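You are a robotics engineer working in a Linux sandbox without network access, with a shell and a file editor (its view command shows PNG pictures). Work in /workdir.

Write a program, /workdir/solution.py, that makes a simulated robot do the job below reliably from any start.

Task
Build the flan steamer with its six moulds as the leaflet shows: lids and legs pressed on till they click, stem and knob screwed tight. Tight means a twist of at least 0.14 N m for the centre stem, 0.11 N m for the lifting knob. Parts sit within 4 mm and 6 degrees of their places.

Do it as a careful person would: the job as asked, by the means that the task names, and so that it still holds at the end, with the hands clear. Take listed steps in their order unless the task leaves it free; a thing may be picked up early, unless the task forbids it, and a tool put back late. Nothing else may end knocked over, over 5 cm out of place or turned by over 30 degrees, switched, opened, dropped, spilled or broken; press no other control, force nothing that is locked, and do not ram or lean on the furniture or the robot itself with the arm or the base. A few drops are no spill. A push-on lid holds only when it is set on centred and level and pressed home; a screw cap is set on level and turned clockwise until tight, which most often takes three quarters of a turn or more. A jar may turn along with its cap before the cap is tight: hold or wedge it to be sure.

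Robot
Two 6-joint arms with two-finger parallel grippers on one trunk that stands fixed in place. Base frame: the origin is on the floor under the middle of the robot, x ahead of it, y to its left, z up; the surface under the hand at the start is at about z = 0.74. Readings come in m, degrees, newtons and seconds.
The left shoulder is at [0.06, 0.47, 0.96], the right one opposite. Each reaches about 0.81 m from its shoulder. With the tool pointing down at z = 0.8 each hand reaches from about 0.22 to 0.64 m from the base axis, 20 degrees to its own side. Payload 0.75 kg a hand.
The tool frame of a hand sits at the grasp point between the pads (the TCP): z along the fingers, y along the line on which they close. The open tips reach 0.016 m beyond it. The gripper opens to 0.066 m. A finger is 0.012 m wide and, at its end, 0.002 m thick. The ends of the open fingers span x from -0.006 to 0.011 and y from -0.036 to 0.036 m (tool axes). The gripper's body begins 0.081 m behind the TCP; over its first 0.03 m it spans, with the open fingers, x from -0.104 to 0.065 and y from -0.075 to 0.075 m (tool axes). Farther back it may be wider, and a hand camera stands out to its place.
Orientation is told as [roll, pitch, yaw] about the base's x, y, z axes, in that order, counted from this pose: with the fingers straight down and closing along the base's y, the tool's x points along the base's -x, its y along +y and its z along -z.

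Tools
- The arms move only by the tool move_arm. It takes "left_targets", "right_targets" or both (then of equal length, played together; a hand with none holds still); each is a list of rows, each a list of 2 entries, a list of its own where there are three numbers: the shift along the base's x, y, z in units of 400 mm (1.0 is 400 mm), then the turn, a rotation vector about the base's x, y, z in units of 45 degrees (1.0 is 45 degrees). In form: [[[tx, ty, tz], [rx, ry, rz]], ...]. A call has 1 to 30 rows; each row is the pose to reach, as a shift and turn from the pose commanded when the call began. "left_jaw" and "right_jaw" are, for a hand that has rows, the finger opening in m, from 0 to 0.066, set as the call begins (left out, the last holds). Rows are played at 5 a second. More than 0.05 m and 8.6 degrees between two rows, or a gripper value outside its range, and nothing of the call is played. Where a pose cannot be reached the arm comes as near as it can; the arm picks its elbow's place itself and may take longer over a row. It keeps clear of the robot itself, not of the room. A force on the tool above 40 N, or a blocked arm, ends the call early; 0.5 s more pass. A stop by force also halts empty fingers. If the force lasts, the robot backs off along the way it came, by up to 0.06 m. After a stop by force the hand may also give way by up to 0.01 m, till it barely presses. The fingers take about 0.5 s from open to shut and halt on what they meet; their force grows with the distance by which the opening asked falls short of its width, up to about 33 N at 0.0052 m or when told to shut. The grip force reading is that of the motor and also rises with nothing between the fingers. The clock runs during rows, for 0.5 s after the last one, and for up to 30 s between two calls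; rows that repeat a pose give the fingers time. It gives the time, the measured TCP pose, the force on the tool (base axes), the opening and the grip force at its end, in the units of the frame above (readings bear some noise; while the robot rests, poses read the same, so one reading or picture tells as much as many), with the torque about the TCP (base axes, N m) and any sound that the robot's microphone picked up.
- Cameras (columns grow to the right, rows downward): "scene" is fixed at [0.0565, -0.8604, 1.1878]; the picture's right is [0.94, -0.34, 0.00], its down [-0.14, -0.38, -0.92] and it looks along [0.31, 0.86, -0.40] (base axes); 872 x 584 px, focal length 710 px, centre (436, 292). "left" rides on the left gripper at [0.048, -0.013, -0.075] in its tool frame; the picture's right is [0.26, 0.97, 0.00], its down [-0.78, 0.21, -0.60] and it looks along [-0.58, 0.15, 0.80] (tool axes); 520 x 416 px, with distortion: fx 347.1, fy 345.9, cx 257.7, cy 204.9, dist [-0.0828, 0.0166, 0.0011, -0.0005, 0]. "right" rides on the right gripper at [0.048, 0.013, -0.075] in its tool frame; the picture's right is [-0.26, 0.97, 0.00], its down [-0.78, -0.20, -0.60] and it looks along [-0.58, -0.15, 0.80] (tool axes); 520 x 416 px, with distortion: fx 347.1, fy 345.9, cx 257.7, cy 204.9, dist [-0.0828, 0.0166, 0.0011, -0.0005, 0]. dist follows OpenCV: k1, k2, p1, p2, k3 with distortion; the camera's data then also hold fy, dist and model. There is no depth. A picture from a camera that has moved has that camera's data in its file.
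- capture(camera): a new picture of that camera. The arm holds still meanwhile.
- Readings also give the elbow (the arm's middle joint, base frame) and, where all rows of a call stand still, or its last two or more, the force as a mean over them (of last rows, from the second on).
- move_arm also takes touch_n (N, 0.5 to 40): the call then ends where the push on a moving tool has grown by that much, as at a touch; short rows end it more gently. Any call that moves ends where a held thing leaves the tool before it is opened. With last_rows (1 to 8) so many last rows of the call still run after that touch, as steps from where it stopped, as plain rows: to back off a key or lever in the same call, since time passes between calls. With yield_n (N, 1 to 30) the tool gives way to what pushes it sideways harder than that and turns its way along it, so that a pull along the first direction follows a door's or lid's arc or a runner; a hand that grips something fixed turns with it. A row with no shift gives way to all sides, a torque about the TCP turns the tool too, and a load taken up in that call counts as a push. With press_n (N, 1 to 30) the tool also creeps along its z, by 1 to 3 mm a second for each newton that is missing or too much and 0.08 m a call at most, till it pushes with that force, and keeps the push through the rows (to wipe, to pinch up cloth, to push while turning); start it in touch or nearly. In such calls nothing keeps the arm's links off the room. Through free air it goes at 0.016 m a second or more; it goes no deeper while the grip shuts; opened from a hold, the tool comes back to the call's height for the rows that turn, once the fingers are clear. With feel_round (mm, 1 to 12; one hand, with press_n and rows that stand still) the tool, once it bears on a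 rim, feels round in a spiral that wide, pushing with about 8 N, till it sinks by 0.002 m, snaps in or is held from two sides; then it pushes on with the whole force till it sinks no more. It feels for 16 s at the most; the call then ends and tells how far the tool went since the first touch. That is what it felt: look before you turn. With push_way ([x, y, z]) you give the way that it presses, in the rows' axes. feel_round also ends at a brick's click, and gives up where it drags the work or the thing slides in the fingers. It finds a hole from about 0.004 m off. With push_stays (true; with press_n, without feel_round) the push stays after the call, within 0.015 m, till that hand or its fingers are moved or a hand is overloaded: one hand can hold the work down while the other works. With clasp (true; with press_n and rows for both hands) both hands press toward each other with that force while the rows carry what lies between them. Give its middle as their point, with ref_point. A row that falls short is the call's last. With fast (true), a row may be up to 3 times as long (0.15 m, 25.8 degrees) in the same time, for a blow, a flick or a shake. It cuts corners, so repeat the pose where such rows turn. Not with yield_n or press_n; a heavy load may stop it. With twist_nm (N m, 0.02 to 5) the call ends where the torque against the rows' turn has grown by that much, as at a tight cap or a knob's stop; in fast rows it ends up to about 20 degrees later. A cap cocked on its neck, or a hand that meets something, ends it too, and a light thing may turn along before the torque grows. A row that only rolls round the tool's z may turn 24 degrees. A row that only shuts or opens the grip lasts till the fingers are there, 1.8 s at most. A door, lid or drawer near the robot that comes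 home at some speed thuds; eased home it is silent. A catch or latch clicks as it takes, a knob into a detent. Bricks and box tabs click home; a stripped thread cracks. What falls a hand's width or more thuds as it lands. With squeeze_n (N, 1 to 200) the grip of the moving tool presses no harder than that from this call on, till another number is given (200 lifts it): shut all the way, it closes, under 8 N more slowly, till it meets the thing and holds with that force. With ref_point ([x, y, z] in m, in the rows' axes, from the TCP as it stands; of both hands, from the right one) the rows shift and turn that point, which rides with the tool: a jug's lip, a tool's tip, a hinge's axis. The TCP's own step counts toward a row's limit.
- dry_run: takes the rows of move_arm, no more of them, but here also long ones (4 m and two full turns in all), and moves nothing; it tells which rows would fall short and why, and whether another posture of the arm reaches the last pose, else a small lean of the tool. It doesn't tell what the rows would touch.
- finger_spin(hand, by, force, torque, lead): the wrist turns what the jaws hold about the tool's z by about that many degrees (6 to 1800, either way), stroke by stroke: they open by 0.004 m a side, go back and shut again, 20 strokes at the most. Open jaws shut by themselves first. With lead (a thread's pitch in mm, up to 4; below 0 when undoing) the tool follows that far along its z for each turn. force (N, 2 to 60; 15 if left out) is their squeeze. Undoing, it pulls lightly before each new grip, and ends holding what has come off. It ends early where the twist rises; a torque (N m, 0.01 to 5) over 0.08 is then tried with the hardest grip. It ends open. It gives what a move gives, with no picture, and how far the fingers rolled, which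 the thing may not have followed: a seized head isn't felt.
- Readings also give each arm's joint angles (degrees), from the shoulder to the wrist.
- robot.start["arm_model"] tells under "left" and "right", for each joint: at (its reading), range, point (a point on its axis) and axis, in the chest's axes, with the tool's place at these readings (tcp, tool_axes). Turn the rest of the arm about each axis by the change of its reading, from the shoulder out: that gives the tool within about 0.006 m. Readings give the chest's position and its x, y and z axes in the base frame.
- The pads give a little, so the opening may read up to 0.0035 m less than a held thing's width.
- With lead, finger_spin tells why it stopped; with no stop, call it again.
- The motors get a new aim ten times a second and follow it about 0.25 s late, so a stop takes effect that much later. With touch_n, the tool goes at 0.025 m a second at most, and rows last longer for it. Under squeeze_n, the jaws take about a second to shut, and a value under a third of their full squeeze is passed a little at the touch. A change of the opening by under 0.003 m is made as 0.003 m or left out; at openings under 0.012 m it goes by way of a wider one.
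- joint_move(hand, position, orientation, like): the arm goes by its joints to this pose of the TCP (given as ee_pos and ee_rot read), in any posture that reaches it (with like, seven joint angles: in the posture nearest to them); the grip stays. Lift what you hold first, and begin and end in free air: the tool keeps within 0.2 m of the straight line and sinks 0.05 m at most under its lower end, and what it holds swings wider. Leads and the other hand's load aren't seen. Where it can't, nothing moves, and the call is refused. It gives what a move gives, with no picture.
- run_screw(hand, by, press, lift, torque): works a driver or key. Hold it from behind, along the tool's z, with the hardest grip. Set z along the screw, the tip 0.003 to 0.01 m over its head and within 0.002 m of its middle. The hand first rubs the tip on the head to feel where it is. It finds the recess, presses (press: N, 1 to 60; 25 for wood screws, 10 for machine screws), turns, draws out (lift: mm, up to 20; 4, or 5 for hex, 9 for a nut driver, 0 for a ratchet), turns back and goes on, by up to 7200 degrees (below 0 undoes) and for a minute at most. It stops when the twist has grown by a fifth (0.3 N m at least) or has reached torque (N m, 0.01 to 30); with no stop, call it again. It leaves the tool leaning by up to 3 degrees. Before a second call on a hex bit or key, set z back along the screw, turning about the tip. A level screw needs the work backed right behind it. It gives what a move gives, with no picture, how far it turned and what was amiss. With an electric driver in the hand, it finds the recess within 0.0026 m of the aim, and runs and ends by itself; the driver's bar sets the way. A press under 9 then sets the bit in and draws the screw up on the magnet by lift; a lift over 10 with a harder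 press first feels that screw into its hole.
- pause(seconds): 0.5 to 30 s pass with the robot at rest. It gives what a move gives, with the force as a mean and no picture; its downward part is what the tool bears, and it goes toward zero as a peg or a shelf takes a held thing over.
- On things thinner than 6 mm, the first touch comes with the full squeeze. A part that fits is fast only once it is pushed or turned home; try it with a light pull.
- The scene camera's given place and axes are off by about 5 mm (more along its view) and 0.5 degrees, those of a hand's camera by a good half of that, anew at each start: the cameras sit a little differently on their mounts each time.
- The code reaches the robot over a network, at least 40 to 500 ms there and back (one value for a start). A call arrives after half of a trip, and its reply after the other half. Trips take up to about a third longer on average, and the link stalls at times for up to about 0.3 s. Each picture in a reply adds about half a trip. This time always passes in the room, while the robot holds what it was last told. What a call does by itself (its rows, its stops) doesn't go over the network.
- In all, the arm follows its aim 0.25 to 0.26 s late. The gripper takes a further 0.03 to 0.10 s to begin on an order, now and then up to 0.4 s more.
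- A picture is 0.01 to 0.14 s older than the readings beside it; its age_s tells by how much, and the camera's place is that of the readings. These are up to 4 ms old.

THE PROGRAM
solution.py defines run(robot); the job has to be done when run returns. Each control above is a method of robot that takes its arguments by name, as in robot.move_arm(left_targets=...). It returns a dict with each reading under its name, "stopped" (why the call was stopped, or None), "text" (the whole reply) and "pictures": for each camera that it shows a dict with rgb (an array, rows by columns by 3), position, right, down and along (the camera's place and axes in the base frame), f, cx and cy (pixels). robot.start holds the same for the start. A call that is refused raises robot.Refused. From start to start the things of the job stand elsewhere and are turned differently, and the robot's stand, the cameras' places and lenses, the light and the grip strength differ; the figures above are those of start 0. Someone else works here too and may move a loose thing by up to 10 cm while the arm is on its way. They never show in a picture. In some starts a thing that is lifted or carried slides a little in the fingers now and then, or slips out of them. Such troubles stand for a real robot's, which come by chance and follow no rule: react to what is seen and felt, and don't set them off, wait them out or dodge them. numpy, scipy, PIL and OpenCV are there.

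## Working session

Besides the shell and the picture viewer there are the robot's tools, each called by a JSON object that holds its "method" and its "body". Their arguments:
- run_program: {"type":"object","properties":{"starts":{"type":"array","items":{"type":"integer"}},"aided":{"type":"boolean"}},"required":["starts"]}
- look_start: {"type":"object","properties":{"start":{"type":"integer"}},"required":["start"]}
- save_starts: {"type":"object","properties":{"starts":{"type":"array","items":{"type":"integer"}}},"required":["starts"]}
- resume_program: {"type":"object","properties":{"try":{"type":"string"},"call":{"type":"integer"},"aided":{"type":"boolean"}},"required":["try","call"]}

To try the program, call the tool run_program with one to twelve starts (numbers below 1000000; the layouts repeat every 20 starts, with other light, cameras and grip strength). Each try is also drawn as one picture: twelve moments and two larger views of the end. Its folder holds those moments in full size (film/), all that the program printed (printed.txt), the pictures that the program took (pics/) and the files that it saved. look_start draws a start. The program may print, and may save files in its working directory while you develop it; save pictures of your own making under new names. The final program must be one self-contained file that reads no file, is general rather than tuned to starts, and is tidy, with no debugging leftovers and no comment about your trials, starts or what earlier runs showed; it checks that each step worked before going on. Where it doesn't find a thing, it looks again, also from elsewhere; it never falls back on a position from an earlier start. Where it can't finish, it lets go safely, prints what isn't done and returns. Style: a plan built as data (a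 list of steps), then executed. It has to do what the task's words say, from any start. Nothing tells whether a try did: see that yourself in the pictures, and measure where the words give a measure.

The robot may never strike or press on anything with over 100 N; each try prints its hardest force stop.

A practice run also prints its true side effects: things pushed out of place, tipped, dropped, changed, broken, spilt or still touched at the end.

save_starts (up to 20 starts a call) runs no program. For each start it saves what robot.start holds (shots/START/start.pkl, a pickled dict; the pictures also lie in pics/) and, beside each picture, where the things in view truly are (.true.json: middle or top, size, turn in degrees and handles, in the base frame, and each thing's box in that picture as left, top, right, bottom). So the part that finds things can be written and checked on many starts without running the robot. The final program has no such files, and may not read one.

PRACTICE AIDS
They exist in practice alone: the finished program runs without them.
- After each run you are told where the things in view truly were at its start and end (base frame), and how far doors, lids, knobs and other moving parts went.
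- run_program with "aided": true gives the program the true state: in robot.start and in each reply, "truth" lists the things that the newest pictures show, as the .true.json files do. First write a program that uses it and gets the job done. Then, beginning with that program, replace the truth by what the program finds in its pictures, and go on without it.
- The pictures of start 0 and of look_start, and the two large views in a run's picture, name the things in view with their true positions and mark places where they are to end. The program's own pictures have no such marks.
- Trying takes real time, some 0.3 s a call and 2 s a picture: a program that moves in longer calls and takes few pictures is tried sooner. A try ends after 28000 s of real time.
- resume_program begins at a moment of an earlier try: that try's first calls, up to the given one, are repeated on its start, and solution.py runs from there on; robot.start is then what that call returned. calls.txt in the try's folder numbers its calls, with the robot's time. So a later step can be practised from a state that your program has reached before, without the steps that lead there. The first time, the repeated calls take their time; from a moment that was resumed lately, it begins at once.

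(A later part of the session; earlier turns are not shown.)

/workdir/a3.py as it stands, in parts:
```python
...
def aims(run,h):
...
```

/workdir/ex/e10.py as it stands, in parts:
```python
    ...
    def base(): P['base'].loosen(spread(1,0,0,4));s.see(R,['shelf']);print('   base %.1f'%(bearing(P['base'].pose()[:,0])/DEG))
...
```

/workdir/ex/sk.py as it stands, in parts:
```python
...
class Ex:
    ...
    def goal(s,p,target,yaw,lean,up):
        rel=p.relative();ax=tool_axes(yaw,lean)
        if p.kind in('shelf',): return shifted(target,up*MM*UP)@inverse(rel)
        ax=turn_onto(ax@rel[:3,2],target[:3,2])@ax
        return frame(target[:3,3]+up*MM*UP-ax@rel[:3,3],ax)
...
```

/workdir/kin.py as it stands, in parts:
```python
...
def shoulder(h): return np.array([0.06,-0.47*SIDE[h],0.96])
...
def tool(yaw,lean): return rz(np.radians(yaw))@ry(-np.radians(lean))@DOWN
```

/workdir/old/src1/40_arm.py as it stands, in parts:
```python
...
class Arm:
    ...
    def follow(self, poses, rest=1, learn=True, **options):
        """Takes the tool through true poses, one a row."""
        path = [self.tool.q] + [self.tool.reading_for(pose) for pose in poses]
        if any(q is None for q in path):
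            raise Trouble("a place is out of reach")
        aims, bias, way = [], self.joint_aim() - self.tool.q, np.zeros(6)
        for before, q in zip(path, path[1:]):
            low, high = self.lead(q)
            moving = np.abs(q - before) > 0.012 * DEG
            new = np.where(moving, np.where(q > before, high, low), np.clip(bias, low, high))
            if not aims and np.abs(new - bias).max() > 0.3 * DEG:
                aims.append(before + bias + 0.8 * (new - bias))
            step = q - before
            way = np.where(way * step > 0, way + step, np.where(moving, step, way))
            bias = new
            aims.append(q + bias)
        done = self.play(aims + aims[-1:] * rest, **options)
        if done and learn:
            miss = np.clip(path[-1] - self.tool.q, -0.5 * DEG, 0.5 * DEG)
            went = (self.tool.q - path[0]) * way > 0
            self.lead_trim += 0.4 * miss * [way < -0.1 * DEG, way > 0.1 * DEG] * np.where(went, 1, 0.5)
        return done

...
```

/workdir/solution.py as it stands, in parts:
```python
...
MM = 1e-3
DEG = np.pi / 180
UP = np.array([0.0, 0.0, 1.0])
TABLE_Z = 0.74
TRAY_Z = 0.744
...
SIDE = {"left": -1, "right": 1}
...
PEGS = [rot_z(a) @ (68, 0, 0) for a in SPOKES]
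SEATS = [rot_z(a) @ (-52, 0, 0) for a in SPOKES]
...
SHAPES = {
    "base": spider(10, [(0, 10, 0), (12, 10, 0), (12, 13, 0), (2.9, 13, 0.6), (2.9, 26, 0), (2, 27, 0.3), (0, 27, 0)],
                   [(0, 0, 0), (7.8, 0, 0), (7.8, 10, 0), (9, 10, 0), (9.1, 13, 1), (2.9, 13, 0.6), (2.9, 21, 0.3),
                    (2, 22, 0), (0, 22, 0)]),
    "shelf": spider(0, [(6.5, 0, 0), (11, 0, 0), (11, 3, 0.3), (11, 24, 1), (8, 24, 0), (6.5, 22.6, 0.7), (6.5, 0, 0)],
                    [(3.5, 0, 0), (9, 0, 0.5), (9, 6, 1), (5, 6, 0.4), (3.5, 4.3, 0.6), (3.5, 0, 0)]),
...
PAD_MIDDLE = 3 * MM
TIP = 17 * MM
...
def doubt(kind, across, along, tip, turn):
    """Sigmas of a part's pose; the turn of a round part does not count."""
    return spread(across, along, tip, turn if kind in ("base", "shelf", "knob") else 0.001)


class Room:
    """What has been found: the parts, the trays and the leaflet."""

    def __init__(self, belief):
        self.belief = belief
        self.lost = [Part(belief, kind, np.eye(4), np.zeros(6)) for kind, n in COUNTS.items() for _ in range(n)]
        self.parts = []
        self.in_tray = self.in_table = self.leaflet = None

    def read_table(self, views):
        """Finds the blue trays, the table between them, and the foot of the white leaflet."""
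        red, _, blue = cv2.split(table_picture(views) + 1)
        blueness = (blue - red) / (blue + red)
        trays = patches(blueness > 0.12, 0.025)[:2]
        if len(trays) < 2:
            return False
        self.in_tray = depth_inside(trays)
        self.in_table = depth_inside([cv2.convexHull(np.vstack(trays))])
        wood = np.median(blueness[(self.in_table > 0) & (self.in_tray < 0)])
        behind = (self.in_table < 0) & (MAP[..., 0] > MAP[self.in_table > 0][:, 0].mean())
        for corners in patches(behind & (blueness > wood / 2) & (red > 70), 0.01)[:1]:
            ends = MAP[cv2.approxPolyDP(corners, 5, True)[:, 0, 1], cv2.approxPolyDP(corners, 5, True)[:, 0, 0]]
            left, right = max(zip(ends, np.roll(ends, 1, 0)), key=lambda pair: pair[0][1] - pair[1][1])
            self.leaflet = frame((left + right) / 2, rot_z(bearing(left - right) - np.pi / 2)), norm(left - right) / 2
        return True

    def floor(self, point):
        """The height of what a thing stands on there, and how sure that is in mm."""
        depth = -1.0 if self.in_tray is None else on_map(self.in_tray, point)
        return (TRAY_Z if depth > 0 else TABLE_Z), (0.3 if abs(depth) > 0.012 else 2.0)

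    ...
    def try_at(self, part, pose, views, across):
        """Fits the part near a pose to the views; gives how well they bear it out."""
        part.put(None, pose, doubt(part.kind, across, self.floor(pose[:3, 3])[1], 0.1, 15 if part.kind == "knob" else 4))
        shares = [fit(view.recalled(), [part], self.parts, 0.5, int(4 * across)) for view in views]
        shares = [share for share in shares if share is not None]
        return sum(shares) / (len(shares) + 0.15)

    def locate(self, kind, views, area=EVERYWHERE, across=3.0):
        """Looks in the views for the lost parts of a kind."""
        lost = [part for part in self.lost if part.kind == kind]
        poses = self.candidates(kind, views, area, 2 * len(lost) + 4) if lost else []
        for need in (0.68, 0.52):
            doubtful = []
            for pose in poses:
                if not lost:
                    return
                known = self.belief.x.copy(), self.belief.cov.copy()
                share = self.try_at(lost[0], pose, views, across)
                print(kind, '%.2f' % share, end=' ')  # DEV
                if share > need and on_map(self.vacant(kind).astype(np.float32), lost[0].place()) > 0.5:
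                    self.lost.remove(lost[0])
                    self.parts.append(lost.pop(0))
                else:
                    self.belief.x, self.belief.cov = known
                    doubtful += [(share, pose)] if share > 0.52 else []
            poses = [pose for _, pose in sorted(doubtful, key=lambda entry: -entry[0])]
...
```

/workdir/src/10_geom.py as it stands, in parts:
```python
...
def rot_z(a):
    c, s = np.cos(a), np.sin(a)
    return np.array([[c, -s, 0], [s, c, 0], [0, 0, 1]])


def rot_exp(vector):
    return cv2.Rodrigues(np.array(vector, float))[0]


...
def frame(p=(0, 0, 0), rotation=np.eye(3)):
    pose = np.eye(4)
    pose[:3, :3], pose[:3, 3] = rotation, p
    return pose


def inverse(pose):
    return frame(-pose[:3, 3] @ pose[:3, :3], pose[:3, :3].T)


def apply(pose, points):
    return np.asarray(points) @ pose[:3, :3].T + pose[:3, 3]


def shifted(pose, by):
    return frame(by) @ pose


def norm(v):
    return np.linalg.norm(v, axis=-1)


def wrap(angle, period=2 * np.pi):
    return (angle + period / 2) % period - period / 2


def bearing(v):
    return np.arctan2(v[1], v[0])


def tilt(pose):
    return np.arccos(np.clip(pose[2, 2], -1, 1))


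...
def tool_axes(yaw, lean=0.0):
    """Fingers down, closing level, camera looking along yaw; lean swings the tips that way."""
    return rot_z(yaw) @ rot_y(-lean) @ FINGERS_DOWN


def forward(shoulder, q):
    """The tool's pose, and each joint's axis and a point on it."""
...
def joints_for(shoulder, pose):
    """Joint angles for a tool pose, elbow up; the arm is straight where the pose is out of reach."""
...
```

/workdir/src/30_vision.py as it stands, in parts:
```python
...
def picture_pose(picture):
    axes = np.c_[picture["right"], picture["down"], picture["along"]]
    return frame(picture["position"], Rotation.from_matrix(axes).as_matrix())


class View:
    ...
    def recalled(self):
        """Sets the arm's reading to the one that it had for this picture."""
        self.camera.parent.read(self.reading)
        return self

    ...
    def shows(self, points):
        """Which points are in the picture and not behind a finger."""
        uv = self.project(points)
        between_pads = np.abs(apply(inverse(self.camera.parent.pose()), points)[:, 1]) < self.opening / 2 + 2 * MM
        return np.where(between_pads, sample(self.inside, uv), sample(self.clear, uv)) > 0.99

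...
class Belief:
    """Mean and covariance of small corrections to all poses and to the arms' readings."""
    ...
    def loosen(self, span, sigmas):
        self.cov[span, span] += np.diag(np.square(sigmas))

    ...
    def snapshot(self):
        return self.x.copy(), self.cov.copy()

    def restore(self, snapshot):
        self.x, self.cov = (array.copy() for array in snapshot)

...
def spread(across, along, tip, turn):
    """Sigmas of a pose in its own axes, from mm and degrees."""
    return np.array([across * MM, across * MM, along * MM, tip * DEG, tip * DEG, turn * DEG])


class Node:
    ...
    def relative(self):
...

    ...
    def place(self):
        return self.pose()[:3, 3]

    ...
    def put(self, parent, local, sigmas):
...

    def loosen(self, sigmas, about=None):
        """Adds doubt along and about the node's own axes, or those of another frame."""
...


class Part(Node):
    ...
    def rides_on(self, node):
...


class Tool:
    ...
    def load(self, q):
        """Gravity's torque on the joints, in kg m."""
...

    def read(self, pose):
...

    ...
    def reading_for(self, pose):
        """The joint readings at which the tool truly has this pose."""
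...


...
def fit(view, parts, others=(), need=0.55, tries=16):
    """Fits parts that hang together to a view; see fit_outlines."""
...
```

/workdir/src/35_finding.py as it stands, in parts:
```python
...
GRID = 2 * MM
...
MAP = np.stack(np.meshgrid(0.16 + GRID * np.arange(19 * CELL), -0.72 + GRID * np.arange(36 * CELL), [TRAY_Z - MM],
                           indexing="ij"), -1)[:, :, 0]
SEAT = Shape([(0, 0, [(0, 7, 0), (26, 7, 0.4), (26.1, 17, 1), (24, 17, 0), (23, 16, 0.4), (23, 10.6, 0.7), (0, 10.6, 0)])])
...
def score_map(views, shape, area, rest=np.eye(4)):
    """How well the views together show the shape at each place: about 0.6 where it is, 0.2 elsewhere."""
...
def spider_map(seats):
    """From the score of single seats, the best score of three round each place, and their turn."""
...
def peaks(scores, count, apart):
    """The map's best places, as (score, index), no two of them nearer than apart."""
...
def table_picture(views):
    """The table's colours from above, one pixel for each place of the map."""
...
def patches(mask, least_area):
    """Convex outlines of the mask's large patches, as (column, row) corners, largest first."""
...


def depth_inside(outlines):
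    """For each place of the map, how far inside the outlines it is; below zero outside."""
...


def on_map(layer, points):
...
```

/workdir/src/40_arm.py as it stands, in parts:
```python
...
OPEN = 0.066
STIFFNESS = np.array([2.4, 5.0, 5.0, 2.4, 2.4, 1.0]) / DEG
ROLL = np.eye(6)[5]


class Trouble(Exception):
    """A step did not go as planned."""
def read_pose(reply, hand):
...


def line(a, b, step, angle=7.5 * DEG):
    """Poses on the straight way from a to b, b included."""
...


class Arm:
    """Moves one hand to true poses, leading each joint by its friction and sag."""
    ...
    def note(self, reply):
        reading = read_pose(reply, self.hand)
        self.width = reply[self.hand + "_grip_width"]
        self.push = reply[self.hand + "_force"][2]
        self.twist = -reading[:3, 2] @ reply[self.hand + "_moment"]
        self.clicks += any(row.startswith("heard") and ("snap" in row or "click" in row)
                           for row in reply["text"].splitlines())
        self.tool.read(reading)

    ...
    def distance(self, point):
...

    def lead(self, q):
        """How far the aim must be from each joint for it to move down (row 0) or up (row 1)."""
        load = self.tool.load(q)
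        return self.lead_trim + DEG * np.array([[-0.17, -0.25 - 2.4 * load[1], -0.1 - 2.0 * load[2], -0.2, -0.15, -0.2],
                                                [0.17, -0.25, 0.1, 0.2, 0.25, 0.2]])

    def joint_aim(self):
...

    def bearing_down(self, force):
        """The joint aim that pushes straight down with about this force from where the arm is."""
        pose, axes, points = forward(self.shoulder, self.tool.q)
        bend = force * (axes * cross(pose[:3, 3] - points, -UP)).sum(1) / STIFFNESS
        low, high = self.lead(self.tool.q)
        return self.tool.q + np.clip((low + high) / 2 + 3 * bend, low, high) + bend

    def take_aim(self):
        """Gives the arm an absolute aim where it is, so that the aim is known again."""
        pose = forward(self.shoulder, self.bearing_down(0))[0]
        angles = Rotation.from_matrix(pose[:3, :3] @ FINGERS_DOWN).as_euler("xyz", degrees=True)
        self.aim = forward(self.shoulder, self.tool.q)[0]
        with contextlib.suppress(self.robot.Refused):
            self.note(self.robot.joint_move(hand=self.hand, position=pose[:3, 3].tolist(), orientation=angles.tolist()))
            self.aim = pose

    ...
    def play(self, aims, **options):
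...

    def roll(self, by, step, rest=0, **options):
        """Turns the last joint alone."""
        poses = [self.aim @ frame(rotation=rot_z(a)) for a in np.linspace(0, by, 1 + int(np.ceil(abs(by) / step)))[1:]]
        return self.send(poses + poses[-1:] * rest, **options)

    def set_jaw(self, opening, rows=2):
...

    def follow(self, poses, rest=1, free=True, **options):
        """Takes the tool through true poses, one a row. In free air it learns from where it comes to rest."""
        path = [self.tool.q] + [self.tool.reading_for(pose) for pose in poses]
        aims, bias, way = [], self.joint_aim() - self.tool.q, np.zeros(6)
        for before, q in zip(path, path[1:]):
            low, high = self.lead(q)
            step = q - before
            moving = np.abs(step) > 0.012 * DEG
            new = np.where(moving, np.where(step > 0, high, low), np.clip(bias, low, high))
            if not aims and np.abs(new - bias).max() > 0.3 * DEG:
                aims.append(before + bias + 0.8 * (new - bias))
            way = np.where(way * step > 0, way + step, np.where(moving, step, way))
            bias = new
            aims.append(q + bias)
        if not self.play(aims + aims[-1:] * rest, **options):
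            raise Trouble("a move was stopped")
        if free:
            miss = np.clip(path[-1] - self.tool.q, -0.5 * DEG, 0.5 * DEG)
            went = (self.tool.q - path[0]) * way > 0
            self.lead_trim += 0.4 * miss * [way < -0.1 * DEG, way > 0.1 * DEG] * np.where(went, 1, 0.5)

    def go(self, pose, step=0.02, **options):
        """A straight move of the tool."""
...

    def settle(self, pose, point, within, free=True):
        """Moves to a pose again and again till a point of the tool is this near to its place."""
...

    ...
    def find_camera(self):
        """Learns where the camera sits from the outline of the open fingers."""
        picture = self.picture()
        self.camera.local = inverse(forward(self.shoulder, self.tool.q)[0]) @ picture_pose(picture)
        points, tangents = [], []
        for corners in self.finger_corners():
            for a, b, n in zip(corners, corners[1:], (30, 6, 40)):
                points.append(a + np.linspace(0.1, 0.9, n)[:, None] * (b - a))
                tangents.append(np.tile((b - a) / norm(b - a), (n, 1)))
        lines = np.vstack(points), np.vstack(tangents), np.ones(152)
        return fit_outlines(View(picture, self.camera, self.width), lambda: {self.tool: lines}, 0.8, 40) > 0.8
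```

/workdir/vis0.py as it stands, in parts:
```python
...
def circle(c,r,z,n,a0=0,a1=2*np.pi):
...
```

```bash
cd /workdir; cat > src/50_room.py <<'E'


# ---------------------------------------------------------------- the room

COUNTS = {"base": 1, "shelf": 1, "lid": 6, "mould": 6, "stem": 1, "knob": 1, "leg": 3}
EVERYWHERE = np.ones(MAP.shape[:2], bool)


def doubt(kind, across, along, tip, turn):
    """Sigmas of a part's pose; the turn of a round part does not count."""
    return spread(across, along, tip, turn if kind in ("base", "shelf", "knob") else 0.001)


def around(point, radius):
    return norm((MAP - point)[..., :2]) < radius


class Room:
    """What has been found: the parts, the trays and the leaflet."""

    def __init__(self, belief):
        self.belief = belief
        self.lost = [Part(belief, kind, np.eye(4), np.zeros(6)) for kind, n in COUNTS.items() for _ in range(n)]
        self.base = self.lost[0]
        self.parts = []
        self.in_tray = self.in_table = self.leaflet = None

    def steamer(self):
        return [part for part in self.parts if part.rides_on(self.base)]

    def loose(self, kind):
        return [part for part in self.parts if part.kind == kind and part.parent is None]

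    def forget(self, part):
        part.put(None, part.pose(), np.zeros(6))
        self.parts.remove(part)
        self.lost.insert(0, part)

    def read_table(self, views):
        """Finds the blue trays, the table between them, and the foot of the white leaflet."""
        red, _, blue = cv2.split(table_picture(views) + 1)
        blueness = (blue - red) / (blue + red)
        trays = patches(blueness > 0.12, 0.025)[:2]
        if len(trays) < 2:
            raise Trouble("the two trays were not found")
        self.in_tray = depth_inside(trays)
        self.in_table = depth_inside([cv2.convexHull(np.vstack(trays))])
        table = MAP[self.in_table > 0]
        wood = np.median(blueness[(self.in_table > 0) & (self.in_tray < 0)])
        behind = (self.in_table < 0) & (MAP[..., 0] > table[:, 0].mean())
        self.leaflet = frame((table[:, 0].max() + 0.06, table[:, 1].mean(), TABLE_Z)), 0.3
        for corners in patches(behind & (blueness > wood / 2) & (red > 70), 0.01)[:1]:
            ends = MAP[tuple(cv2.approxPolyDP(corners, 5, True)[:, 0, ::-1].T)]
            left, right = max(zip(ends, np.roll(ends, 1, 0)), key=lambda pair: pair[0][1] - pair[1][1])
            self.leaflet = frame((left + right) / 2, rot_z(bearing(left - right) - np.pi / 2)), norm(left - right) / 2

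    def floor(self, point):
        """The height of what a thing stands on there, and how sure that is in mm."""
        depth = on_map(self.in_tray, point)
        return (TRAY_Z if depth > 0 else TABLE_Z), (0.3 if abs(depth) > 0.012 else 2.0)

    def columns(self, without=None):
        """The parts as upright columns: x, y, top, radius."""
        found = [np.zeros((0, 4))]
        for part in self.parts:
            if part is not without:
                pose, radii = part.pose(), part.shape.discs[:, 3]
                tops = apply(pose, part.shape.discs[:, :3]) + np.outer(radii * np.sin(tilt(pose)), UP)
                found.append(np.c_[tops, radii])
        return np.vstack(found)

    def gaps(self, without=None):
        """For each place of the map, how far it is to the nearest part."""
        free = np.ones(MAP.shape[:2], np.uint8)
        for x, y, _, radius in (self.columns(without) - (*MAP[0, 0], 0)) / GRID:
            cv2.circle(free, (round(y), round(x)), round(radius), 0, -1)
        return GRID * cv2.distanceTransform(free, cv2.DIST_L2, 5)

    def best_spot(self, allowed, cost):
        """The pose on the table or a tray at the allowed place of least cost."""
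        if not allowed.any():
            raise Trouble("there is no free place on the table")
        point = MAP[allowed][cost[allowed].argmin()]
        return frame((*point[:2], self.floor(point)[0]))

    def candidates(self, kind, views, area, count):
        if kind in ("base", "shelf"):
            wider = cv2.dilate(area.astype(np.uint8), np.ones((55, 55), np.uint8)) > 0
            scores, turns = spider_map(score_map(views, SEAT, wider))
        else:
            scores, turns = score_map(views, SHAPES[kind], area), np.zeros(area.shape)
        return [frame((*MAP[index][:2], self.floor(MAP[index])[0]), rot_z(turns[index] + more * DEG))
                for score, index in peaks(scores * area, count, 0.015) if score > 0.1
                for more in ((0, 15, 30) if kind == "knob" else (0,))]

    def try_at(self, part, pose, views, across):
        """Fits the part near a pose to the views; gives how well they bear it out."""
        part.put(None, pose, doubt(part.kind, across, self.floor(pose[:3, 3])[1], 0.1, 5))
        shares = [fit(view.recalled(), [part], self.parts, 0.5, int(4 * across)) for view in views]
        shares = [share for share in shares if share is not None]
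        return sum(shares) / (len(shares) + 0.15)

    def locate(self, kind, views, area=EVERYWHERE, across=3.0):
        """Looks in the views for the lost parts of a kind."""
        lost = [part for part in self.lost if part.kind == kind]
        room = min(SHAPES[kind].radius, 0.03) - 5 * MM
        poses = self.candidates(kind, views, area & (self.gaps() > room), 2 * len(lost) + 4) if lost else []
        for need in (0.68, 0.52):
            doubtful = []
            for pose in poses:
                if not lost or on_map(self.gaps(), pose[:3, 3]) < room:
                    continue
                known = self.belief.snapshot()
                share = self.try_at(lost[0], pose, views, across)
                if share > need and on_map(self.gaps(), lost[0].place()) > room:
                    self.lost.remove(lost[0])
                    self.parts.append(lost.pop(0))
                else:
                    self.belief.restore(known)
                    doubtful += [(share, pose)] if share > 0.52 else []
            poses = [pose for _, pose in sorted(doubtful, key=lambda entry: -entry[0])]
E
cat > src/60_planning.py <<'E'


# ---------------------------------------------------------------- grips and ways

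class Hold(NamedTuple):
    """How a kind of part is held and put in its place. Lengths are in mm."""
    height: float  # middle of the pads' contact on the part's axis
    depth: float  # how far the fingertips reach past it
    lowest: float  # the fingertips stay above this height of the part
    width: float  # opening when it is held
    opening: float  # opening to take it and to let it go
    entries: tuple = (0,)  # heights over its place at which it must find its way in
    rest: float = 0  # height over its place at which it lies before it is pressed or screwed
    grip_turns: int = 24  # turns in which it can be taken
    place_turns: int = 24  # turns in which it fits its place
    easy_lean: float = 15  # lean of the hand, in degrees, that does it little harm


HOLDS = {
    "base": Hold(21, 5.5, 15.5, 5, 22, easy_lean=25),
    "mould": Hold(38, 12, 10, 51, 66, (6.5,), easy_lean=30),
    "lid": Hold(16.5, 4.5, 12, 16, 34, (6,), 1.5),
    "leg": Hold(60, 10, 40, 12.5, 28, (9,), 1.3),
    "pin": Hold(73, 3.5, 69, 4.5, 28),
    "shelf": Hold(16, 8, 7.5, 21.6, 36, (9,), place_turns=3),
    "stem": Hold(124, 12, 100, 22.8, 40, (90.5, 12.5), 3.4, easy_lean=10),
    "knob": Hold(19, 7, 9, 38.5, 54, (11,), 5.5, grip_turns=8),
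}
TURNS = np.arange(24) * 15 * DEG
LEANS = DEG * np.array(sorted({sign * a for a in (0, 4, 8, 12, 16, 20, 25, 30, 36, 42, 48, 54, 60) for sign in (1, -1)},
                              key=abs))
HOVER = 0.045
LEAST_BEND = 33 * DEG


def grip_pose(hold, turn, lean, off_axis=PAD_MIDDLE):
    """The tool's pose in the frame of the part that it holds."""
    axes = tool_axes(turn, lean)
    height = max(hold.height, hold.lowest + hold.depth * np.cos(lean) + 6 * abs(np.sin(lean)))
    return frame(height * MM * UP - axes @ (off_axis, 0, TIP - hold.depth * MM), axes)


def hand_points(opening):
    """Points on the fingers, the gripper's body and the camera, in the tool frame."""
    points = [(48 + x, y, -62) for x in (-12, 12) for y in (-25, -10, 10, 25)]
    for z in (17, 11, 4, -4, -14, -24, -35, -47, -60, -72):
        back, front, thick = (np.interp(-z, (-17, 16, 35, 60), sizes)
                              for sizes in ((-2.5, -13, -20, -22), (10, 16, 23, 26), (3, 15, 32, 42)))
        points += [(x, side * (opening / MM / 2 + y), z) for x in np.linspace(back, front, 3)
                   for y in np.linspace(0, thick, 3) for side in (1, -1)]
    points += [(x, y, z) for i, x in enumerate(np.linspace(-104, 65, 12)) for j, y in enumerate(np.linspace(-75, 75, 11))
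               for z in ((-81, -111, -160) if i in (0, 11) or j in (0, 10) else (-81,))]
    return MM * np.array(points)


def part_points(part):
    """Points on a held part, in the tool frame."""
    ring = np.array([rot_z(a)[:, 0] for a in TURNS[::3]])
    discs = part.shape.discs
    return apply(part.relative(), (discs[:, None, :3] + discs[:, None, 3:] * ring).reshape(-1, 3))


def column_gap(points, columns, most):
    """The least distance from the points to the columns, up to most."""
    reach = columns[:, 3:] + most
    columns = columns[(columns[:, :3] + reach > points.min(0)).all(1) & (columns[:, :2] - reach < points.max(0)[:2]).all(1)]
    points = points[points[:, 2] < columns[:, 2].max(initial=0) + most]
    beside = np.hypot(points[:, :1] - columns[:, 0], points[:, 1:2] - columns[:, 1]) - columns[:, 3]
    above = points[:, 2:] - columns[:, 2]
    return np.where((beside > 0) & (above > 0), np.hypot(beside, above), np.maximum(beside, above)).min(initial=most)


class Planner:
    """Judges poses and ways of one arm, as the room is now, leaving one part out of account."""

    def __init__(self, room, arm, without=None):
        self.arm = arm
        self.leaflet, self.leaflet_half = inverse(room.leaflet[0]), room.leaflet[1] + 0.01
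        rims = MAP[::3, ::3][np.abs(room.in_tray[::3, ::3]) < 3.5 * MM]
        self.columns = np.vstack([room.columns(without), np.c_[rims[:, :2], np.tile((0.752, 0.004), (len(rims), 1))],
                                  (*arm.shoulder[:2], 1.0, 0.08)])

    def clearance(self, pose, points, most=0.03):
        _, _, joints = forward(self.arm.shoulder, joints_for(self.arm.shoulder, pose))
        forearm = np.linspace(joints[2], joints[3], 8)[3:] - 0.045 * UP
        points = np.vstack([apply(pose, points), forearm])
        ahead, aside, up = apply(self.leaflet, points).T
        to_leaflet = np.max([0.42 * up - 0.91 * ahead, np.abs(aside) - self.leaflet_half, up - 0.28], 0).min()
        return min(column_gap(points, self.columns, most), to_leaflet, points[:, 2].min() - TRAY_Z + 5 * MM)

    def strain(self, pose):
        """How awkward a pose is for the arm; infinite if it cannot work there."""
        q = self.arm.tool.reading_for(pose) / DEG
        if not (LEAST_BEND / DEG < q[2] < 155 and abs(q[3]) < 75 and 10 < q[4] < 118 and abs(q[5]) < 160):
            return np.inf
        return 0.15 * (q[5] / 90) ** 2 + 0.3 * (q[3] / 45) ** 2 + (max(0, 45 - q[2]) / 14) ** 2

    def cost(self, pose, points, rise):
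        """Strain at the pose and above it, plus a cost for coming near to things."""
        strain = max(self.strain(pose), self.strain(shifted(pose, rise * UP)))
        gap = self.clearance(pose, points, 0.014) if strain < np.inf else 0
        return strain + 3 * (1 - gap / 0.014) ** 2 if gap > 3 * MM else np.inf

    def place_costs(self, kind, place, grip):
        """The cost of putting a part on its place in each of TURNS."""
        hold = HOLDS[kind]
        points, rise = hand_points(hold.opening * MM), (hold.entries[0] + 12) * MM
        return np.array([self.cost(place @ frame(rotation=rot_z(turn)) @ grip, points, rise) for turn in TURNS])

    def best_grip(self, part, place):
        """The cost of the best grip that takes the part to its place, and that grip."""
        hold, pose = HOLDS[part.kind], part.pose()
        points, best = hand_points(hold.opening * MM), (np.inf, None)
        for lean in LEANS:
            least = (lean / DEG / hold.easy_lean) ** 2 * (1 if lean > 0 else 1.5)
            if least > best[0]:
                continue
            there = self.place_costs(part.kind, place, grip_pose(hold, 0, lean))
            there = least + np.tile(there.reshape(hold.place_turns, -1).min(0), hold.place_turns)
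            for k in range(0, 24, 24 // hold.grip_turns):
                grip = grip_pose(hold, TURNS[k], lean)
                if there[k] < best[0]:
                    best = min(best, (there[k] + self.cost(pose @ grip, points, HOVER), grip), key=lambda entry: entry[0])
        return best

    def best_turn(self, part, place):
        """The turn on its place that suits the held part best, or None."""
        every = 24 // HOLDS[part.kind].place_turns
        costs = self.place_costs(part.kind, place, inverse(part.relative()))[::every]
        return frame(rotation=rot_z(TURNS[::every][costs.argmin()])) if costs.min() < np.inf else None

    def within_reach(self, pose):
        """The pose with the fingers swung outward as far as the arm needs to get there."""
        axis = -rot_z(bearing(pose[:3, 3] - self.arm.shoulder))[:, 1]
        for lean in np.arange(0, 60, 2) * DEG:
            leaned = frame(pose[:3, 3], rot_exp(axis * lean) @ pose[:3, :3])
            if self.arm.tool.reading_for(leaned)[2] > LEAST_BEND - 2 * DEG:
                return leaned
        raise Trouble("a place is out of reach")

    def route(self, goal, opening):
        """Poses up from here, across as low as is safe, and down to the goal."""
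        arm, here = self.arm, self.arm.pose()
        points = np.vstack([hand_points(opening)] + ([part_points(arm.load)] if arm.load else []))
        for level in np.arange(0.80, 1.03, 0.0125):
            ends = [self.within_reach(shifted(pose, max(0, level - apply(pose, points)[:, 2].min()) * UP))
                    for pose in (here, goal)]
            a, b = (joints_for(arm.shoulder, end) for end in ends)
            rows = 2 + int(max(np.abs(b - a).max() / (7 * DEG), norm((ends[1] - ends[0])[:3, 3]) / 0.03))
            across = [forward(arm.shoulder, q)[0] for q in np.linspace(a, b, rows)]
            if all(self.clearance(pose, points) > 0.018 for pose in across):
                return line(here, ends[0], 0.03) + across + line(ends[1], goal, 0.025)
        raise Trouble("there is no free way")

    def viewpoints(self, point, distance):
        """Free poses from which the hand's camera sees a point, from different sides, best first."""
        arm, points, found = self.arm, hand_points(OPEN), []
        camera = arm.camera.local
        for turn, lean in itertools.product(TURNS, (-15 * DEG, 0, 20 * DEG)):
            axes = tool_axes(turn, lean)
            pose = frame(point - axes @ (camera[:3, 3] + distance * camera[:3, 2]), axes)
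            if self.strain(pose) < np.inf and pose[2, 3] > 0.83 and self.clearance(pose, points) > 0.02:
                found.append((self.strain(pose) + lean, turn, pose))
        chosen = []
        for _, turn, pose in sorted(found, key=lambda entry: entry[0]):
            if all(abs(wrap(turn - other)) > 55 * DEG for other, _ in chosen):
                chosen.append((turn, pose))
        return [pose for _, pose in chosen]
E
```

```text
(no output)
```

```bash
cd /workdir; python - <<'E'
def sub(path,a,b):
    s=open(path).read(); assert a in s,(path,a); open(path,'w').write(s.replace(a,b,1))
sub('src/40_arm.py','''        reading = read_pose(reply, self.hand)
''','''        self.reading = reading = read_pose(reply, self.hand)
''')
sub('src/40_arm.py','''        if not self.play(aims + aims[-1:] * rest, **options):
            raise Trouble("a move was stopped")
''','''        done = self.play(aims + aims[-1:] * rest, **options)
        if self.has_dropped() or not done:
            raise Trouble("a part slipped out" if self.has_dropped() else "a move was stopped")
''')
sub('src/40_arm.py','''    def lead(self, q):''','''    def has_dropped(self):
        return self.load is not None and self.width < 0.5 * HOLDS[self.load.kind].width * MM

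    def lead(self, q):''')
sub('src/40_arm.py','''    def bearing_down(self, force):''','''    def aim_to_push(self, force):''')
sub('src/40_arm.py','''self.bearing_down(0))[0]''','''self.aim_to_push(0))[0]''')
sub('src/40_arm.py','''    def roll(self''','''    def bear_down(self, force, rows=3):
        return self.play(np.linspace(self.joint_aim(), self.aim_to_push(force), rows + 1)[1:])

    def roll(self''')
sub('src/40_arm.py','''        """Learns where the camera sits from the outline of the open fingers."""
        picture = self.picture()
        self.camera.local = inverse(forward(self.shoulder, self.tool.q)[0]) @ picture_pose(picture)
''','''        """Learns where the camera sits from the outline of the open fingers; tells if they were seen."""
        picture = self.picture()
        self.camera.local = inverse(self.reading) @ picture_pose(picture)
''')
sub('src/40_arm.py','''ROLL = np.eye(6)[5]
''','')
sub('src/50_room.py','''        """Looks in the views for the lost parts of a kind."""''','''        """Looks in the views for the lost parts of a kind. Gives the likeliest places that it turned down."""''')
s=open('src/50_room.py').read();s=s[:s.index('        for need in (0.68')]+'''        tried = [(1.0, pose) for pose in poses]
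        for need in (0.68, 0.52):
            waiting, tried = sorted(tried, key=lambda entry: -entry[0]), []
            for share, pose in waiting:
                if not lost or on_map(self.gaps(), pose[:3, 3]) < room:
                    continue
                known = self.belief.snapshot()
                share = self.try_at(lost[0], pose, views, across) if share > need else share
                if share > need and on_map(self.gaps(), lost[0].place()) > room:
                    self.lost.remove(lost[0])
                    self.parts.append(lost.pop(0))
                else:
                    self.belief.restore(known)
                    tried.append((share, pose))
        return [pose[:3, 3] for _, pose in tried[:3]]
'''
open('src/50_room.py','w').write(s)
sub('src/50_room.py','''        part.put(None, part.pose(), np.zeros(6))
        self.parts.remove(part)''','''        self.last_seen[part.kind] = part.place()
        part.put(None, part.pose(), np.zeros(6))
        self.parts.remove(part)''')
sub('src/50_room.py','''        self.parts = []
''','''        self.parts = []
        self.last_seen = {}
''')
E
cat > src/70_job.py <<'E'


# ---------------------------------------------------------------- the work

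# Poses of the left hand, mirrored for the right, that look over the table from above everything on it:
# x, y, z, yaw and lean.
SURVEY = [(0.30, 0.15, 0.98, 30, 0), (0.42, 0.22, 0.97, 75, 0), (0.40, 0.10, 0.96, 0, 0), (0.36, 0.12, 0.98, -70, 0),
          (0.28, 0.25, 1.0, 0, -10), (0.47, 0.36, 1.0, 0, 0), (0.46, 0.32, 1.0, -125, 0), (0.28, 0.45, 1.0, 0, -10)]
REST = SURVEY[-1]
SEEN = 0.55  # share of a part's outline that must lie on edges of the picture
NUDGES = MM * np.array([(0, 0, 0), (0, 0, 0), (1.8, 0, 0), (-1.8, 0, 0), (0, 1.5, 0), (0, -1.5, 0)])
WRIST_FRICTION = 0.06


def hand_pose(arm, x, y, z, yaw, lean):
    return frame((x, -SIDE[arm.hand] * y, z), tool_axes(SIDE[arm.hand] * yaw * DEG, lean * DEG))


class Slot:
    """A place for a part, on another part or on the table."""

    def __init__(self, carrier, local):
        self.carrier, self.local = carrier, local

    def pose(self):
        return self.carrier.pose() @ self.local if self.carrier else self.local

    def place(self):
        return self.pose()[:3, 3]


class Builder:
    def __init__(self, robot):
        self.belief = Belief()
        self.arms = [Arm(robot, self.belief, hand) for hand in ("right", "left")]
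        self.room = Room(self.belief)
        self.arm = self.arms[0]
        self.in_work = None

    # -------- moving about

    def nearer_arm(self, point):
        return min(self.arms, key=lambda arm: arm.distance(point))

    def use(self, arm):
        """Lets this arm work, with the other one out of the way."""
        if arm is not self.arm:
            self.travel(hand_pose(self.arm, *REST))
            self.arm = arm

    def travel(self, goal, opening=None):
        """Takes the hand to a pose, and sets its opening where that is safe."""
        arm = self.arm
        if opening is not None and opening < arm.width - 3 * MM:
            arm.set_jaw(opening, 1)
        arm.follow(Planner(self.room, arm, arm.load).route(goal, arm.width), rest=2)
        if opening is not None and opening > arm.width + 3 * MM:
            arm.set_jaw(opening, 1)

    def rise(self, by):
        arm = self.arm
        arm.go(Planner(self.room, arm).within_reach(shifted(arm.pose(), by * UP)), 0.01, free=False)

    # -------- seeing

    def sight(self, view, parts, sigmas, about=None, need=SEEN, tries=16):
        """Fits parts to a view, allowing that the first, which carries the others, has moved by sigmas.
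        Gives the share of their outline that matched, or None if they are not in view."""
        known = self.belief.snapshot()
        parts[0].loosen(sigmas, about)
        share = fit(view, parts, self.room.parts, need, tries)
        if share is None or share < need:
            self.belief.restore(known)
        return share

    def sight_steamer(self, view, without=None):
        """Follows the steamer, which slides on the table when it is touched."""
        parts = [part for part in self.room.steamer() if part is not without]
        for across, turn, tries in ((2, 1.5, 16), (7, 7, 80), (20, 25, 300)):
            share = self.sight(view, parts, spread(across, 0.3, 0.05, turn), tries=tries)
            if share is None or share >= SEEN:
                return share is not None
        return False

    def sight_load(self, view):
        """Follows the held part, which may have slid between the pads."""
        part, pads = self.arm.load, self.arm.pose() @ frame((PAD_MIDDLE, 0, 8 * MM))
        known = self.belief.snapshot()
        firm = self.sight(view, [part], spread(0.1, 0.1, 0.1, 0.05), need=0.5) or 0
        if firm < 0.56:
            fitted = self.belief.snapshot()
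            self.belief.restore(known)
            need = max(0.5, firm + 0.12)
            if (self.sight(view, [part], (3 * MM, 0.3 * MM, 4 * MM, 0.3 * DEG, 6 * DEG, 0), pads, need, 120) or 0) < need:
                self.belief.restore(fitted)

    def sight_loose(self, view, target):
        """Checks that a part and its neighbours are where they were."""
        for part in sorted(self.room.parts, key=lambda part: norm(part.place() - target.place())):
            tops = apply(part.pose(), part.shape.discs[:, :3])
            rim = (tops[:, None] + part.shape.discs[:, None, 3:] * np.vstack([np.eye(3)[:2], -np.eye(3)[:2]])).reshape(-1, 3)
            neighbour = (not part.rides_on(self.room.base) and norm(part.place() - target.place()) < 0.16
                         and view.shows(rim).mean() > 0.8)
            if part is target or neighbour:
                share = self.sight(view, [part], doubt(part.kind, 3, 0.3, 0.05, 4), need=0.5, tries=24)
                if (share or 0) < 0.5 if part is target else share is not None and share < 0.33:
                    self.room.forget(part)
                    raise Trouble(f"a {part.kind} is not where it was")

    def locate(self, kind, views, area=EVERYWHERE, across=3.0):
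        turned_down = self.room.locate(kind, views, area, across)
        for arm in self.arms:
            arm.tool.read(arm.reading)
        return turned_down

    def search(self, kind, spots):
        """Looks closely at one spot after the other, from several sides, till a lost part of the kind is found."""
        missing = len(self.room.lost)
        for spot in spots:
            spot = np.array([*spot[:2], TRAY_Z + 0.015])
            self.use(self.nearer_arm(spot))
            views = []
            for pose in Planner(self.room, self.arm).viewpoints(spot, 0.26)[:3]:
                self.travel(pose, OPEN)
                views.append(self.arm.look())
                self.locate(kind, views, around(spot, 0.15))
                if len(self.room.lost) < missing:
                    return

    def table_spots(self, first):
        """Spots that together cover the table, nearest to a point first."""
        table = MAP[self.room.in_table > 0]
        low, high = table.min(0), table.max(0)
        return sorted((np.array([x, y, TRAY_Z]) for x in np.linspace(low[0] + 0.07, high[0], 3)
                       for y in np.linspace(low[1], high[1], 6)), key=lambda spot: norm(spot - first))

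    def survey(self, step):
        """Looks over the table with both hands and finds everything on it."""
        views = []
        for arm in self.arms:
            arm.take_aim()
            for higher in (0.0, 0.03, -0.03):
                arm.go(shifted(hand_pose(arm, *REST), higher * UP), 0.04, rest=2)
                if arm.find_camera():
                    break
        for arm in self.arms:
            for place in SURVEY:
                arm.go(hand_pose(arm, *place), 0.04, rest=2)
                views.append(arm.look())
        room = self.room
        room.read_table(views)
        for view in views:
            self.locate("base", [view], (room.in_tray < -0.02) & (room.in_table > -0.04), 20)
        if room.base in room.lost:
            raise Trouble("the base was not found")
        for view in views:
            fit(view.recalled(), [room.base], tries=60)
        room.read_table(views)
        hints = {kind: self.locate(kind, views) for kind in COUNTS}
        for part in list(room.lost):
            self.search(part.kind, hints[part.kind])

    # -------- handling a part

    def close_on(self, hold):
        self.arm.set_jaw(0)
        if abs(self.arm.width - hold.width * MM) > 3.5 * MM:
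            raise Trouble("the fingers did not close on the part")

    def take(self, part, grip):
        arm, hold = self.arm, HOLDS[part.kind]
        self.in_work = part
        self.travel(shifted(part.pose() @ grip, HOVER * UP), hold.opening * MM)
        self.sight_loose(arm.look(), part)
        arm.go(part.pose() @ grip, 0.012, rest=2)
        if (self.sight(arm.look(), [part], doubt(part.kind, 0.7, 0.2, 0.05, 1), need=0.45) or 0) < 0.3:
            raise Trouble(f"a {part.kind} is not between the fingers")
        arm.settle(part.pose() @ grip, np.zeros(3), 1.0 * MM)
        self.close_on(hold)
        held = inverse(arm.pose()) @ part.pose()
        held[1, 3] -= apply(held, hold.height * MM * UP)[1]
        part.put(arm.tool, held, doubt(part.kind, 0.6, 0.5, 0.4, 1))
        arm.load = part
        self.rise(0.025)

    def let_go(self, carrier, local, sigmas):
        arm, part = self.arm, self.arm.load
        arm.bear_down(0)
        arm.load = None
        arm.set_jaw(HOLDS[part.kind].opening * MM)
        part.put(carrier, local, sigmas)

    def set_down(self, spot):
        """Puts the held part on a free spot."""
        arm, part = self.arm, self.arm.load
        turn = Planner(self.room, arm, part).best_turn(part, spot)
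        if turn is None:
            raise Trouble(f"the {part.kind} cannot be set down as it is held")
        self.travel(shifted(spot @ turn @ inverse(part.relative()), 0.025 * UP))
        self.sight_load(arm.look())
        arm.go(shifted(spot @ turn @ inverse(part.relative()), -3 * MM * UP), 0.005, rest=2, free=False)
        self.let_go(None, frame((*part.place()[:2], spot[2, 3]), (spot @ turn)[:3, :3]), doubt(part.kind, 1, 0.3, 0.1, 1))
        self.rise(0.035)
        self.sight_loose(arm.look(), part)

    def handy_spot(self, part):
        """A free spot for a part, well within the working arm's reach."""
        room, radius = self.room, part.shape.radius
        gaps = room.gaps(part)
        allowed = ((room.in_table > radius) & (np.abs(room.in_tray) > radius + 0.015) & (gaps > radius + 0.025)
                   & ~around(room.base.place(), 0.13 + radius))
        return room.best_spot(allowed, np.abs(self.arm.distance(MAP) - 0.42) + 0.2 * norm(MAP - part.place())
                              - 2 * np.minimum(gaps - radius, 0.06))

    def next_part(self, kind):
        """The part to take next: from the side that has more of them, the one nearest to its arm."""
        if not self.room.loose(kind):
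            self.search(kind, self.table_spots(self.room.last_seen.get(kind, self.room.base.place())))
        parts = self.room.loose(kind)
        if not parts:
            raise Trouble(f"no {kind} was found")
        arms = [self.nearer_arm(part.place()) for part in parts]
        return min(zip(parts, arms), key=lambda pair: (pair[0] is not self.in_work, -arms.count(pair[1]),
                                                       pair[1].distance(pair[0].place())))

    def fetch(self, kind, slots):
        """Takes up a part of the kind with a grip that suits one of the slots, which it gives."""
        while True:
            part, arm = self.next_part(kind)
            shared = any(self.nearer_arm(other.place()) is not arm for other in self.room.loose(kind))
            slots = sorted(slots, key=lambda slot: arm.distance(slot.place()), reverse=not shared)
            planner = Planner(self.room, arm, part)
            self.use(arm)
            for slot in slots:
                cost, grip = planner.best_grip(part, slot.pose())
                if cost < np.inf:
                    self.take(part, grip)
                    return slot
            spot = self.handy_spot(part)
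            cost, grip = planner.best_grip(part, spot)
            if cost == np.inf or norm(spot[:3, 3] - part.place()) < 0.03:
                raise Trouble(f"there is no way to take the {kind} to its place")
            self.take(part, grip)
            self.set_down(spot)

    def insert(self, slot):
        """Brings the held part into its place, by sight, and feels that it went in. Gives the slot as it lies there."""
        arm, part = self.arm, self.arm.load
        hold = HOLDS[part.kind]
        turn = Planner(self.room, arm, part).best_turn(part, slot.pose())
        if turn is None:
            raise Trouble(f"the {part.kind} cannot be put in as it is held")
        slot = Slot(slot.carrier, slot.local @ turn)

        def goal(height, nudge=np.zeros(3)):
            pose = shifted(slot.pose(), height * MM * UP) @ inverse(part.relative())
            return shifted(pose, rot_z(bearing(pose[:3, 0])) @ nudge)

        def look():
            view = arm.look()
            self.sight_load(view)
            return self.sight_steamer(view)

        self.travel(goal(hold.entries[0] + 22))
        seen = look()
        for entry in hold.entries:
            depth = max(entry - 6, hold.rest - 1.5)
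            for nudge in NUDGES:
                arm.go(goal(entry + 4), 0.008, free=False)
                if not look() and not seen:
                    raise Trouble("the steamer is not where it was")
                arm.settle(goal(entry + 3, nudge), part.relative()[:3, 3], 0.7 * MM, entry == hold.entries[0])
                arm.go(goal(depth, nudge), 0.003, rest=2, free=False)
                if (part.place() - slot.place())[2] / MM < (entry + max(depth, hold.rest)) / 2:
                    break
            else:
                raise Trouble(f"the {part.kind} does not go in")
        if depth > hold.rest:
            arm.go(goal(hold.rest - 1.5), 0.003, rest=2, free=False)
        return slot

    def press(self, most):
        """Pushes down harder and harder till there is a click."""
        arm, top = self.arm, self.arm.pose()[2, 3]
        for force in range(6, 48, 3):
            if arm.clicks or arm.push > most or arm.pose()[2, 3] < top - 6 * MM or not arm.bear_down(force, 2):
                break
        arm.bear_down(0, 4)

    def press_pin(self, leg):
        """Pushes a leg with the fingertips on its shoulder, as it would slide through a grip on its side."""
        arm, hold = self.arm, HOLDS["pin"]
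        axes = inverse(leg.pose())[:3, :3] @ arm.pose()[:3, :3]
        turn = bearing(axes[:, 1]) - np.pi / 2
        grip = grip_pose(hold, turn, np.arcsin(axes[:, 2] @ rot_z(turn)[:, 0]))
        arm.go(leg.pose() @ grip, 0.008)
        self.sight_steamer(arm.look())
        arm.settle(leg.pose() @ grip, np.zeros(3), 0.8 * MM)
        self.close_on(hold)
        self.press(37)
        arm.set_jaw(hold.opening * MM)

    def check_seated(self, part, local):
        """Looks whether a part that was let go sits in its place."""
        view = self.arm.look()
        self.sight_steamer(view, part)
        for sigmas in (np.zeros(6), doubt(part.kind, 4, 4, 6, 4)):
            if (self.sight(view, [part], sigmas, need=0.5, tries=60) or 0) >= 0.5:
                off = inverse(local) @ part.relative()
                if norm(off[:2, 3]) < 2.5 * MM and abs(off[2, 3]) < 2.5 * MM and tilt(off) < 4 * DEG:
                    return
                break
        part.put(None, part.pose(), doubt(part.kind, 2, 1, 1, 2))
        raise Trouble(f"the {part.kind} does not sit in its place")

    # -------- the kinds of step

    def set_up(self, step):
        """Stands the base where both arms can work on it."""
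        room = self.room
        right, left = (arm.distance(MAP) for arm in self.arms)
        allowed = (room.in_table > 0.05) & (room.in_tray < -0.087) & (room.gaps(room.base) > 0.09)
        spot = room.best_spot(allowed, np.maximum(right + 0.03, left) + 3 * np.maximum(np.minimum(left, right) - 0.55, 0))
        if not self.arm.load:
            self.fetch("base", [Slot(None, spot)])
        self.set_down(spot)

    def open_slots(self, step):
        steamer = self.room.steamer()
        slots = [Slot(carrier, frame(np.multiply(place, MM))) for carrier in steamer if carrier.kind == step.carrier
                 for place in step.places]
        return [slot for slot in slots
                if not any(part.kind == step.kind and norm(part.place() - slot.place()) < 0.012 for part in steamer)]

    def put_on(self, step):
        """Fills the step's places; a part that is to click is pressed home."""
        while slots := self.open_slots(step):
            if not self.arm.load:
                self.slot = self.fetch(step.kind, slots)
            arm, part = self.arm, self.arm.load
            arm.clicks = 0
            slot = self.insert(self.slot)
            if step.click:
                self.press(18 if part.kind == "leg" else 37)
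                if not arm.clicks and part.kind != "leg":
                    raise Trouble(f"the {part.kind} did not click")
            local = slot.local if arm.clicks else shifted(slot.local, HOLDS[part.kind].rest * MM * UP)
            self.let_go(slot.carrier, local, doubt(part.kind, 0.6, 0.7, 0.4, 1))
            if step.click and not arm.clicks:
                self.press_pin(part)
                part.put(slot.carrier, slot.local, doubt(part.kind, 0.6, 0.7, 0.4, 1))
            self.rise(0.035)
            if not arm.clicks:
                self.check_seated(part, local)
            if step.click and not arm.clicks:
                part.put(None, part.pose(), doubt(part.kind, 1, 1, 0.5, 1))
                raise Trouble(f"the {part.kind} did not click")

    def creep(self, need):
        """Turns on in small steps; tells whether the twist rose well over what is needed."""
        arm, twists_felt = self.arm, [0, 0]
        arm.bear_down(9)
        while arm.tool.q[5] < 167 * DEG and len(twists_felt) < 32 and max(twists_felt) < 2 * need:
            arm.roll(3 * DEG, 3 * DEG, 2)
            twists_felt.append(arm.twist - WRIST_FRICTION)
        return max(twists_felt) >= 2 * need or len(twists_felt) >= 32 and sorted(twists_felt)[-2] > 1.4 * need

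    def tighten(self, step):
        """Screws a part down, stroke by stroke, bearing on it so that the steamer does not turn along."""
        part, hold = next(part for part in self.room.steamer() if part.kind == step.kind), HOLDS[step.kind]

        def upright(arm):
            """The grip from straight above that leaves the wrist the longest stroke."""
            stand = frame(part.place(), rot_z(bearing(part.pose()[:, 0])))
            poses = [stand @ grip_pose(hold, turn, 0, 0) for turn in TURNS[::3]]
            return min(poses, key=lambda pose: abs(arm.tool.reading_for(pose)[5] + 140 * DEG))

        self.use(max(self.arms, key=lambda arm: min(arm.tool.reading_for(upright(arm))[2], 40 * DEG)))
        arm = self.arm
        self.travel(Planner(self.room, arm).within_reach(shifted(upright(arm), 0.04 * UP)), hold.opening * MM)
        for stroke in range(12):
            view = arm.look()
            self.sight_steamer(view, part)
            self.sight(view, [part], doubt(part.kind, 0.4, 0.7, 0.3, 6), need=0.5)
            arm.roll(arm.tool.reading_for(upright(arm))[5] - arm.tool.q[5] + 1e-6, 20 * DEG)
            arm.settle(upright(arm), np.zeros(3), 0.7 * MM)
            self.close_on(hold)
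            arm.bear_down(9)
            start = arm.tool.q[5]
            tight = not arm.roll(160 * DEG - start, 11 * DEG, twist_nm=0.1) and self.creep(step.twist)
            part.local = part.local @ frame(rotation=rot_z(start - arm.tool.q[5]))
            part.put(part.parent, part.relative(), doubt(part.kind, 0.4, 0.8, 0.3, 3))
            arm.bear_down(0)
            arm.set_jaw(hold.opening * MM)
            if tight:
                self.rise(0.04)
                return
        raise Trouble(f"the {part.kind} does not get tight")

    # -------- when something goes wrong

    def recover(self):
        """Frees the hand and finds what has just been lost."""
        arm = self.arm
        if arm.has_dropped():
            self.room.forget(arm.load)
            arm.load = None
        if not arm.load:
            arm.set_jaw(arm.width + 0.016)
        self.rise(0.03)
        for part in list(self.room.lost):
            if part.kind in self.room.last_seen and not arm.load:
                self.search(part.kind, [self.room.last_seen[part.kind]])

    def carry_out(self, step):
        for attempts_left in reversed(range(8)):
            try:
                return getattr(self, step.action)(step)
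            except Trouble as trouble:
                print(f"{step.action} {step.kind}: {trouble}")
                if not attempts_left:
                    raise
            with contextlib.suppress(Trouble):
                self.recover()

    def stand_back(self):
        """Sets down whatever is held and takes the hand clear."""
        with contextlib.suppress(Trouble):
            if self.arm.load:
                self.set_down(self.handy_spot(self.arm.load))
        with contextlib.suppress(Trouble):
            self.travel(hand_pose(self.arm, *REST))


# ---------------------------------------------------------------- the job, as the leaflet shows it

class Step(NamedTuple):
    action: str  # the method of Builder that does it
    kind: str
    carrier: str = None  # the kind of part that it goes on
    places: list = ()  # its places on each such part, in mm
    click: bool = False
    twist: float = 0.0  # in N m


PLAN = [
    Step("survey", "parts"),
    Step("set_up", "base"),
    Step("put_on", "mould", "base", [seat + 13.6 * UP for seat in SEATS]),
    Step("put_on", "lid", "mould", [36 * UP], click=True),
    Step("put_on", "leg", "base", [peg + 13 * UP for peg in PEGS], click=True),
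    Step("put_on", "shelf", "base", [81 * UP]),
    Step("put_on", "stem", "base", [14.4 * UP]),
    Step("tighten", "stem", twist=0.14),
    Step("put_on", "mould", "shelf", [seat + 3.6 * UP for seat in SEATS]),
    Step("put_on", "lid", "mould", [36 * UP], click=True),
    Step("put_on", "knob", "stem", [147 * UP]),
    Step("tighten", "knob", twist=0.11),
]


def run(robot):
    builder = Builder(robot)
    for number, step in enumerate(PLAN):
        try:
            builder.carry_out(step)
        except (Trouble, robot.Refused) as trouble:
            print(f"Stopped: {trouble}. Not done:", ", ".join(f"{s.action} {s.kind}" for s in PLAN[number:]))
            break
    else:
        print("The steamer is built.")
    builder.stand_back()
E
```

```text
(no output)
```

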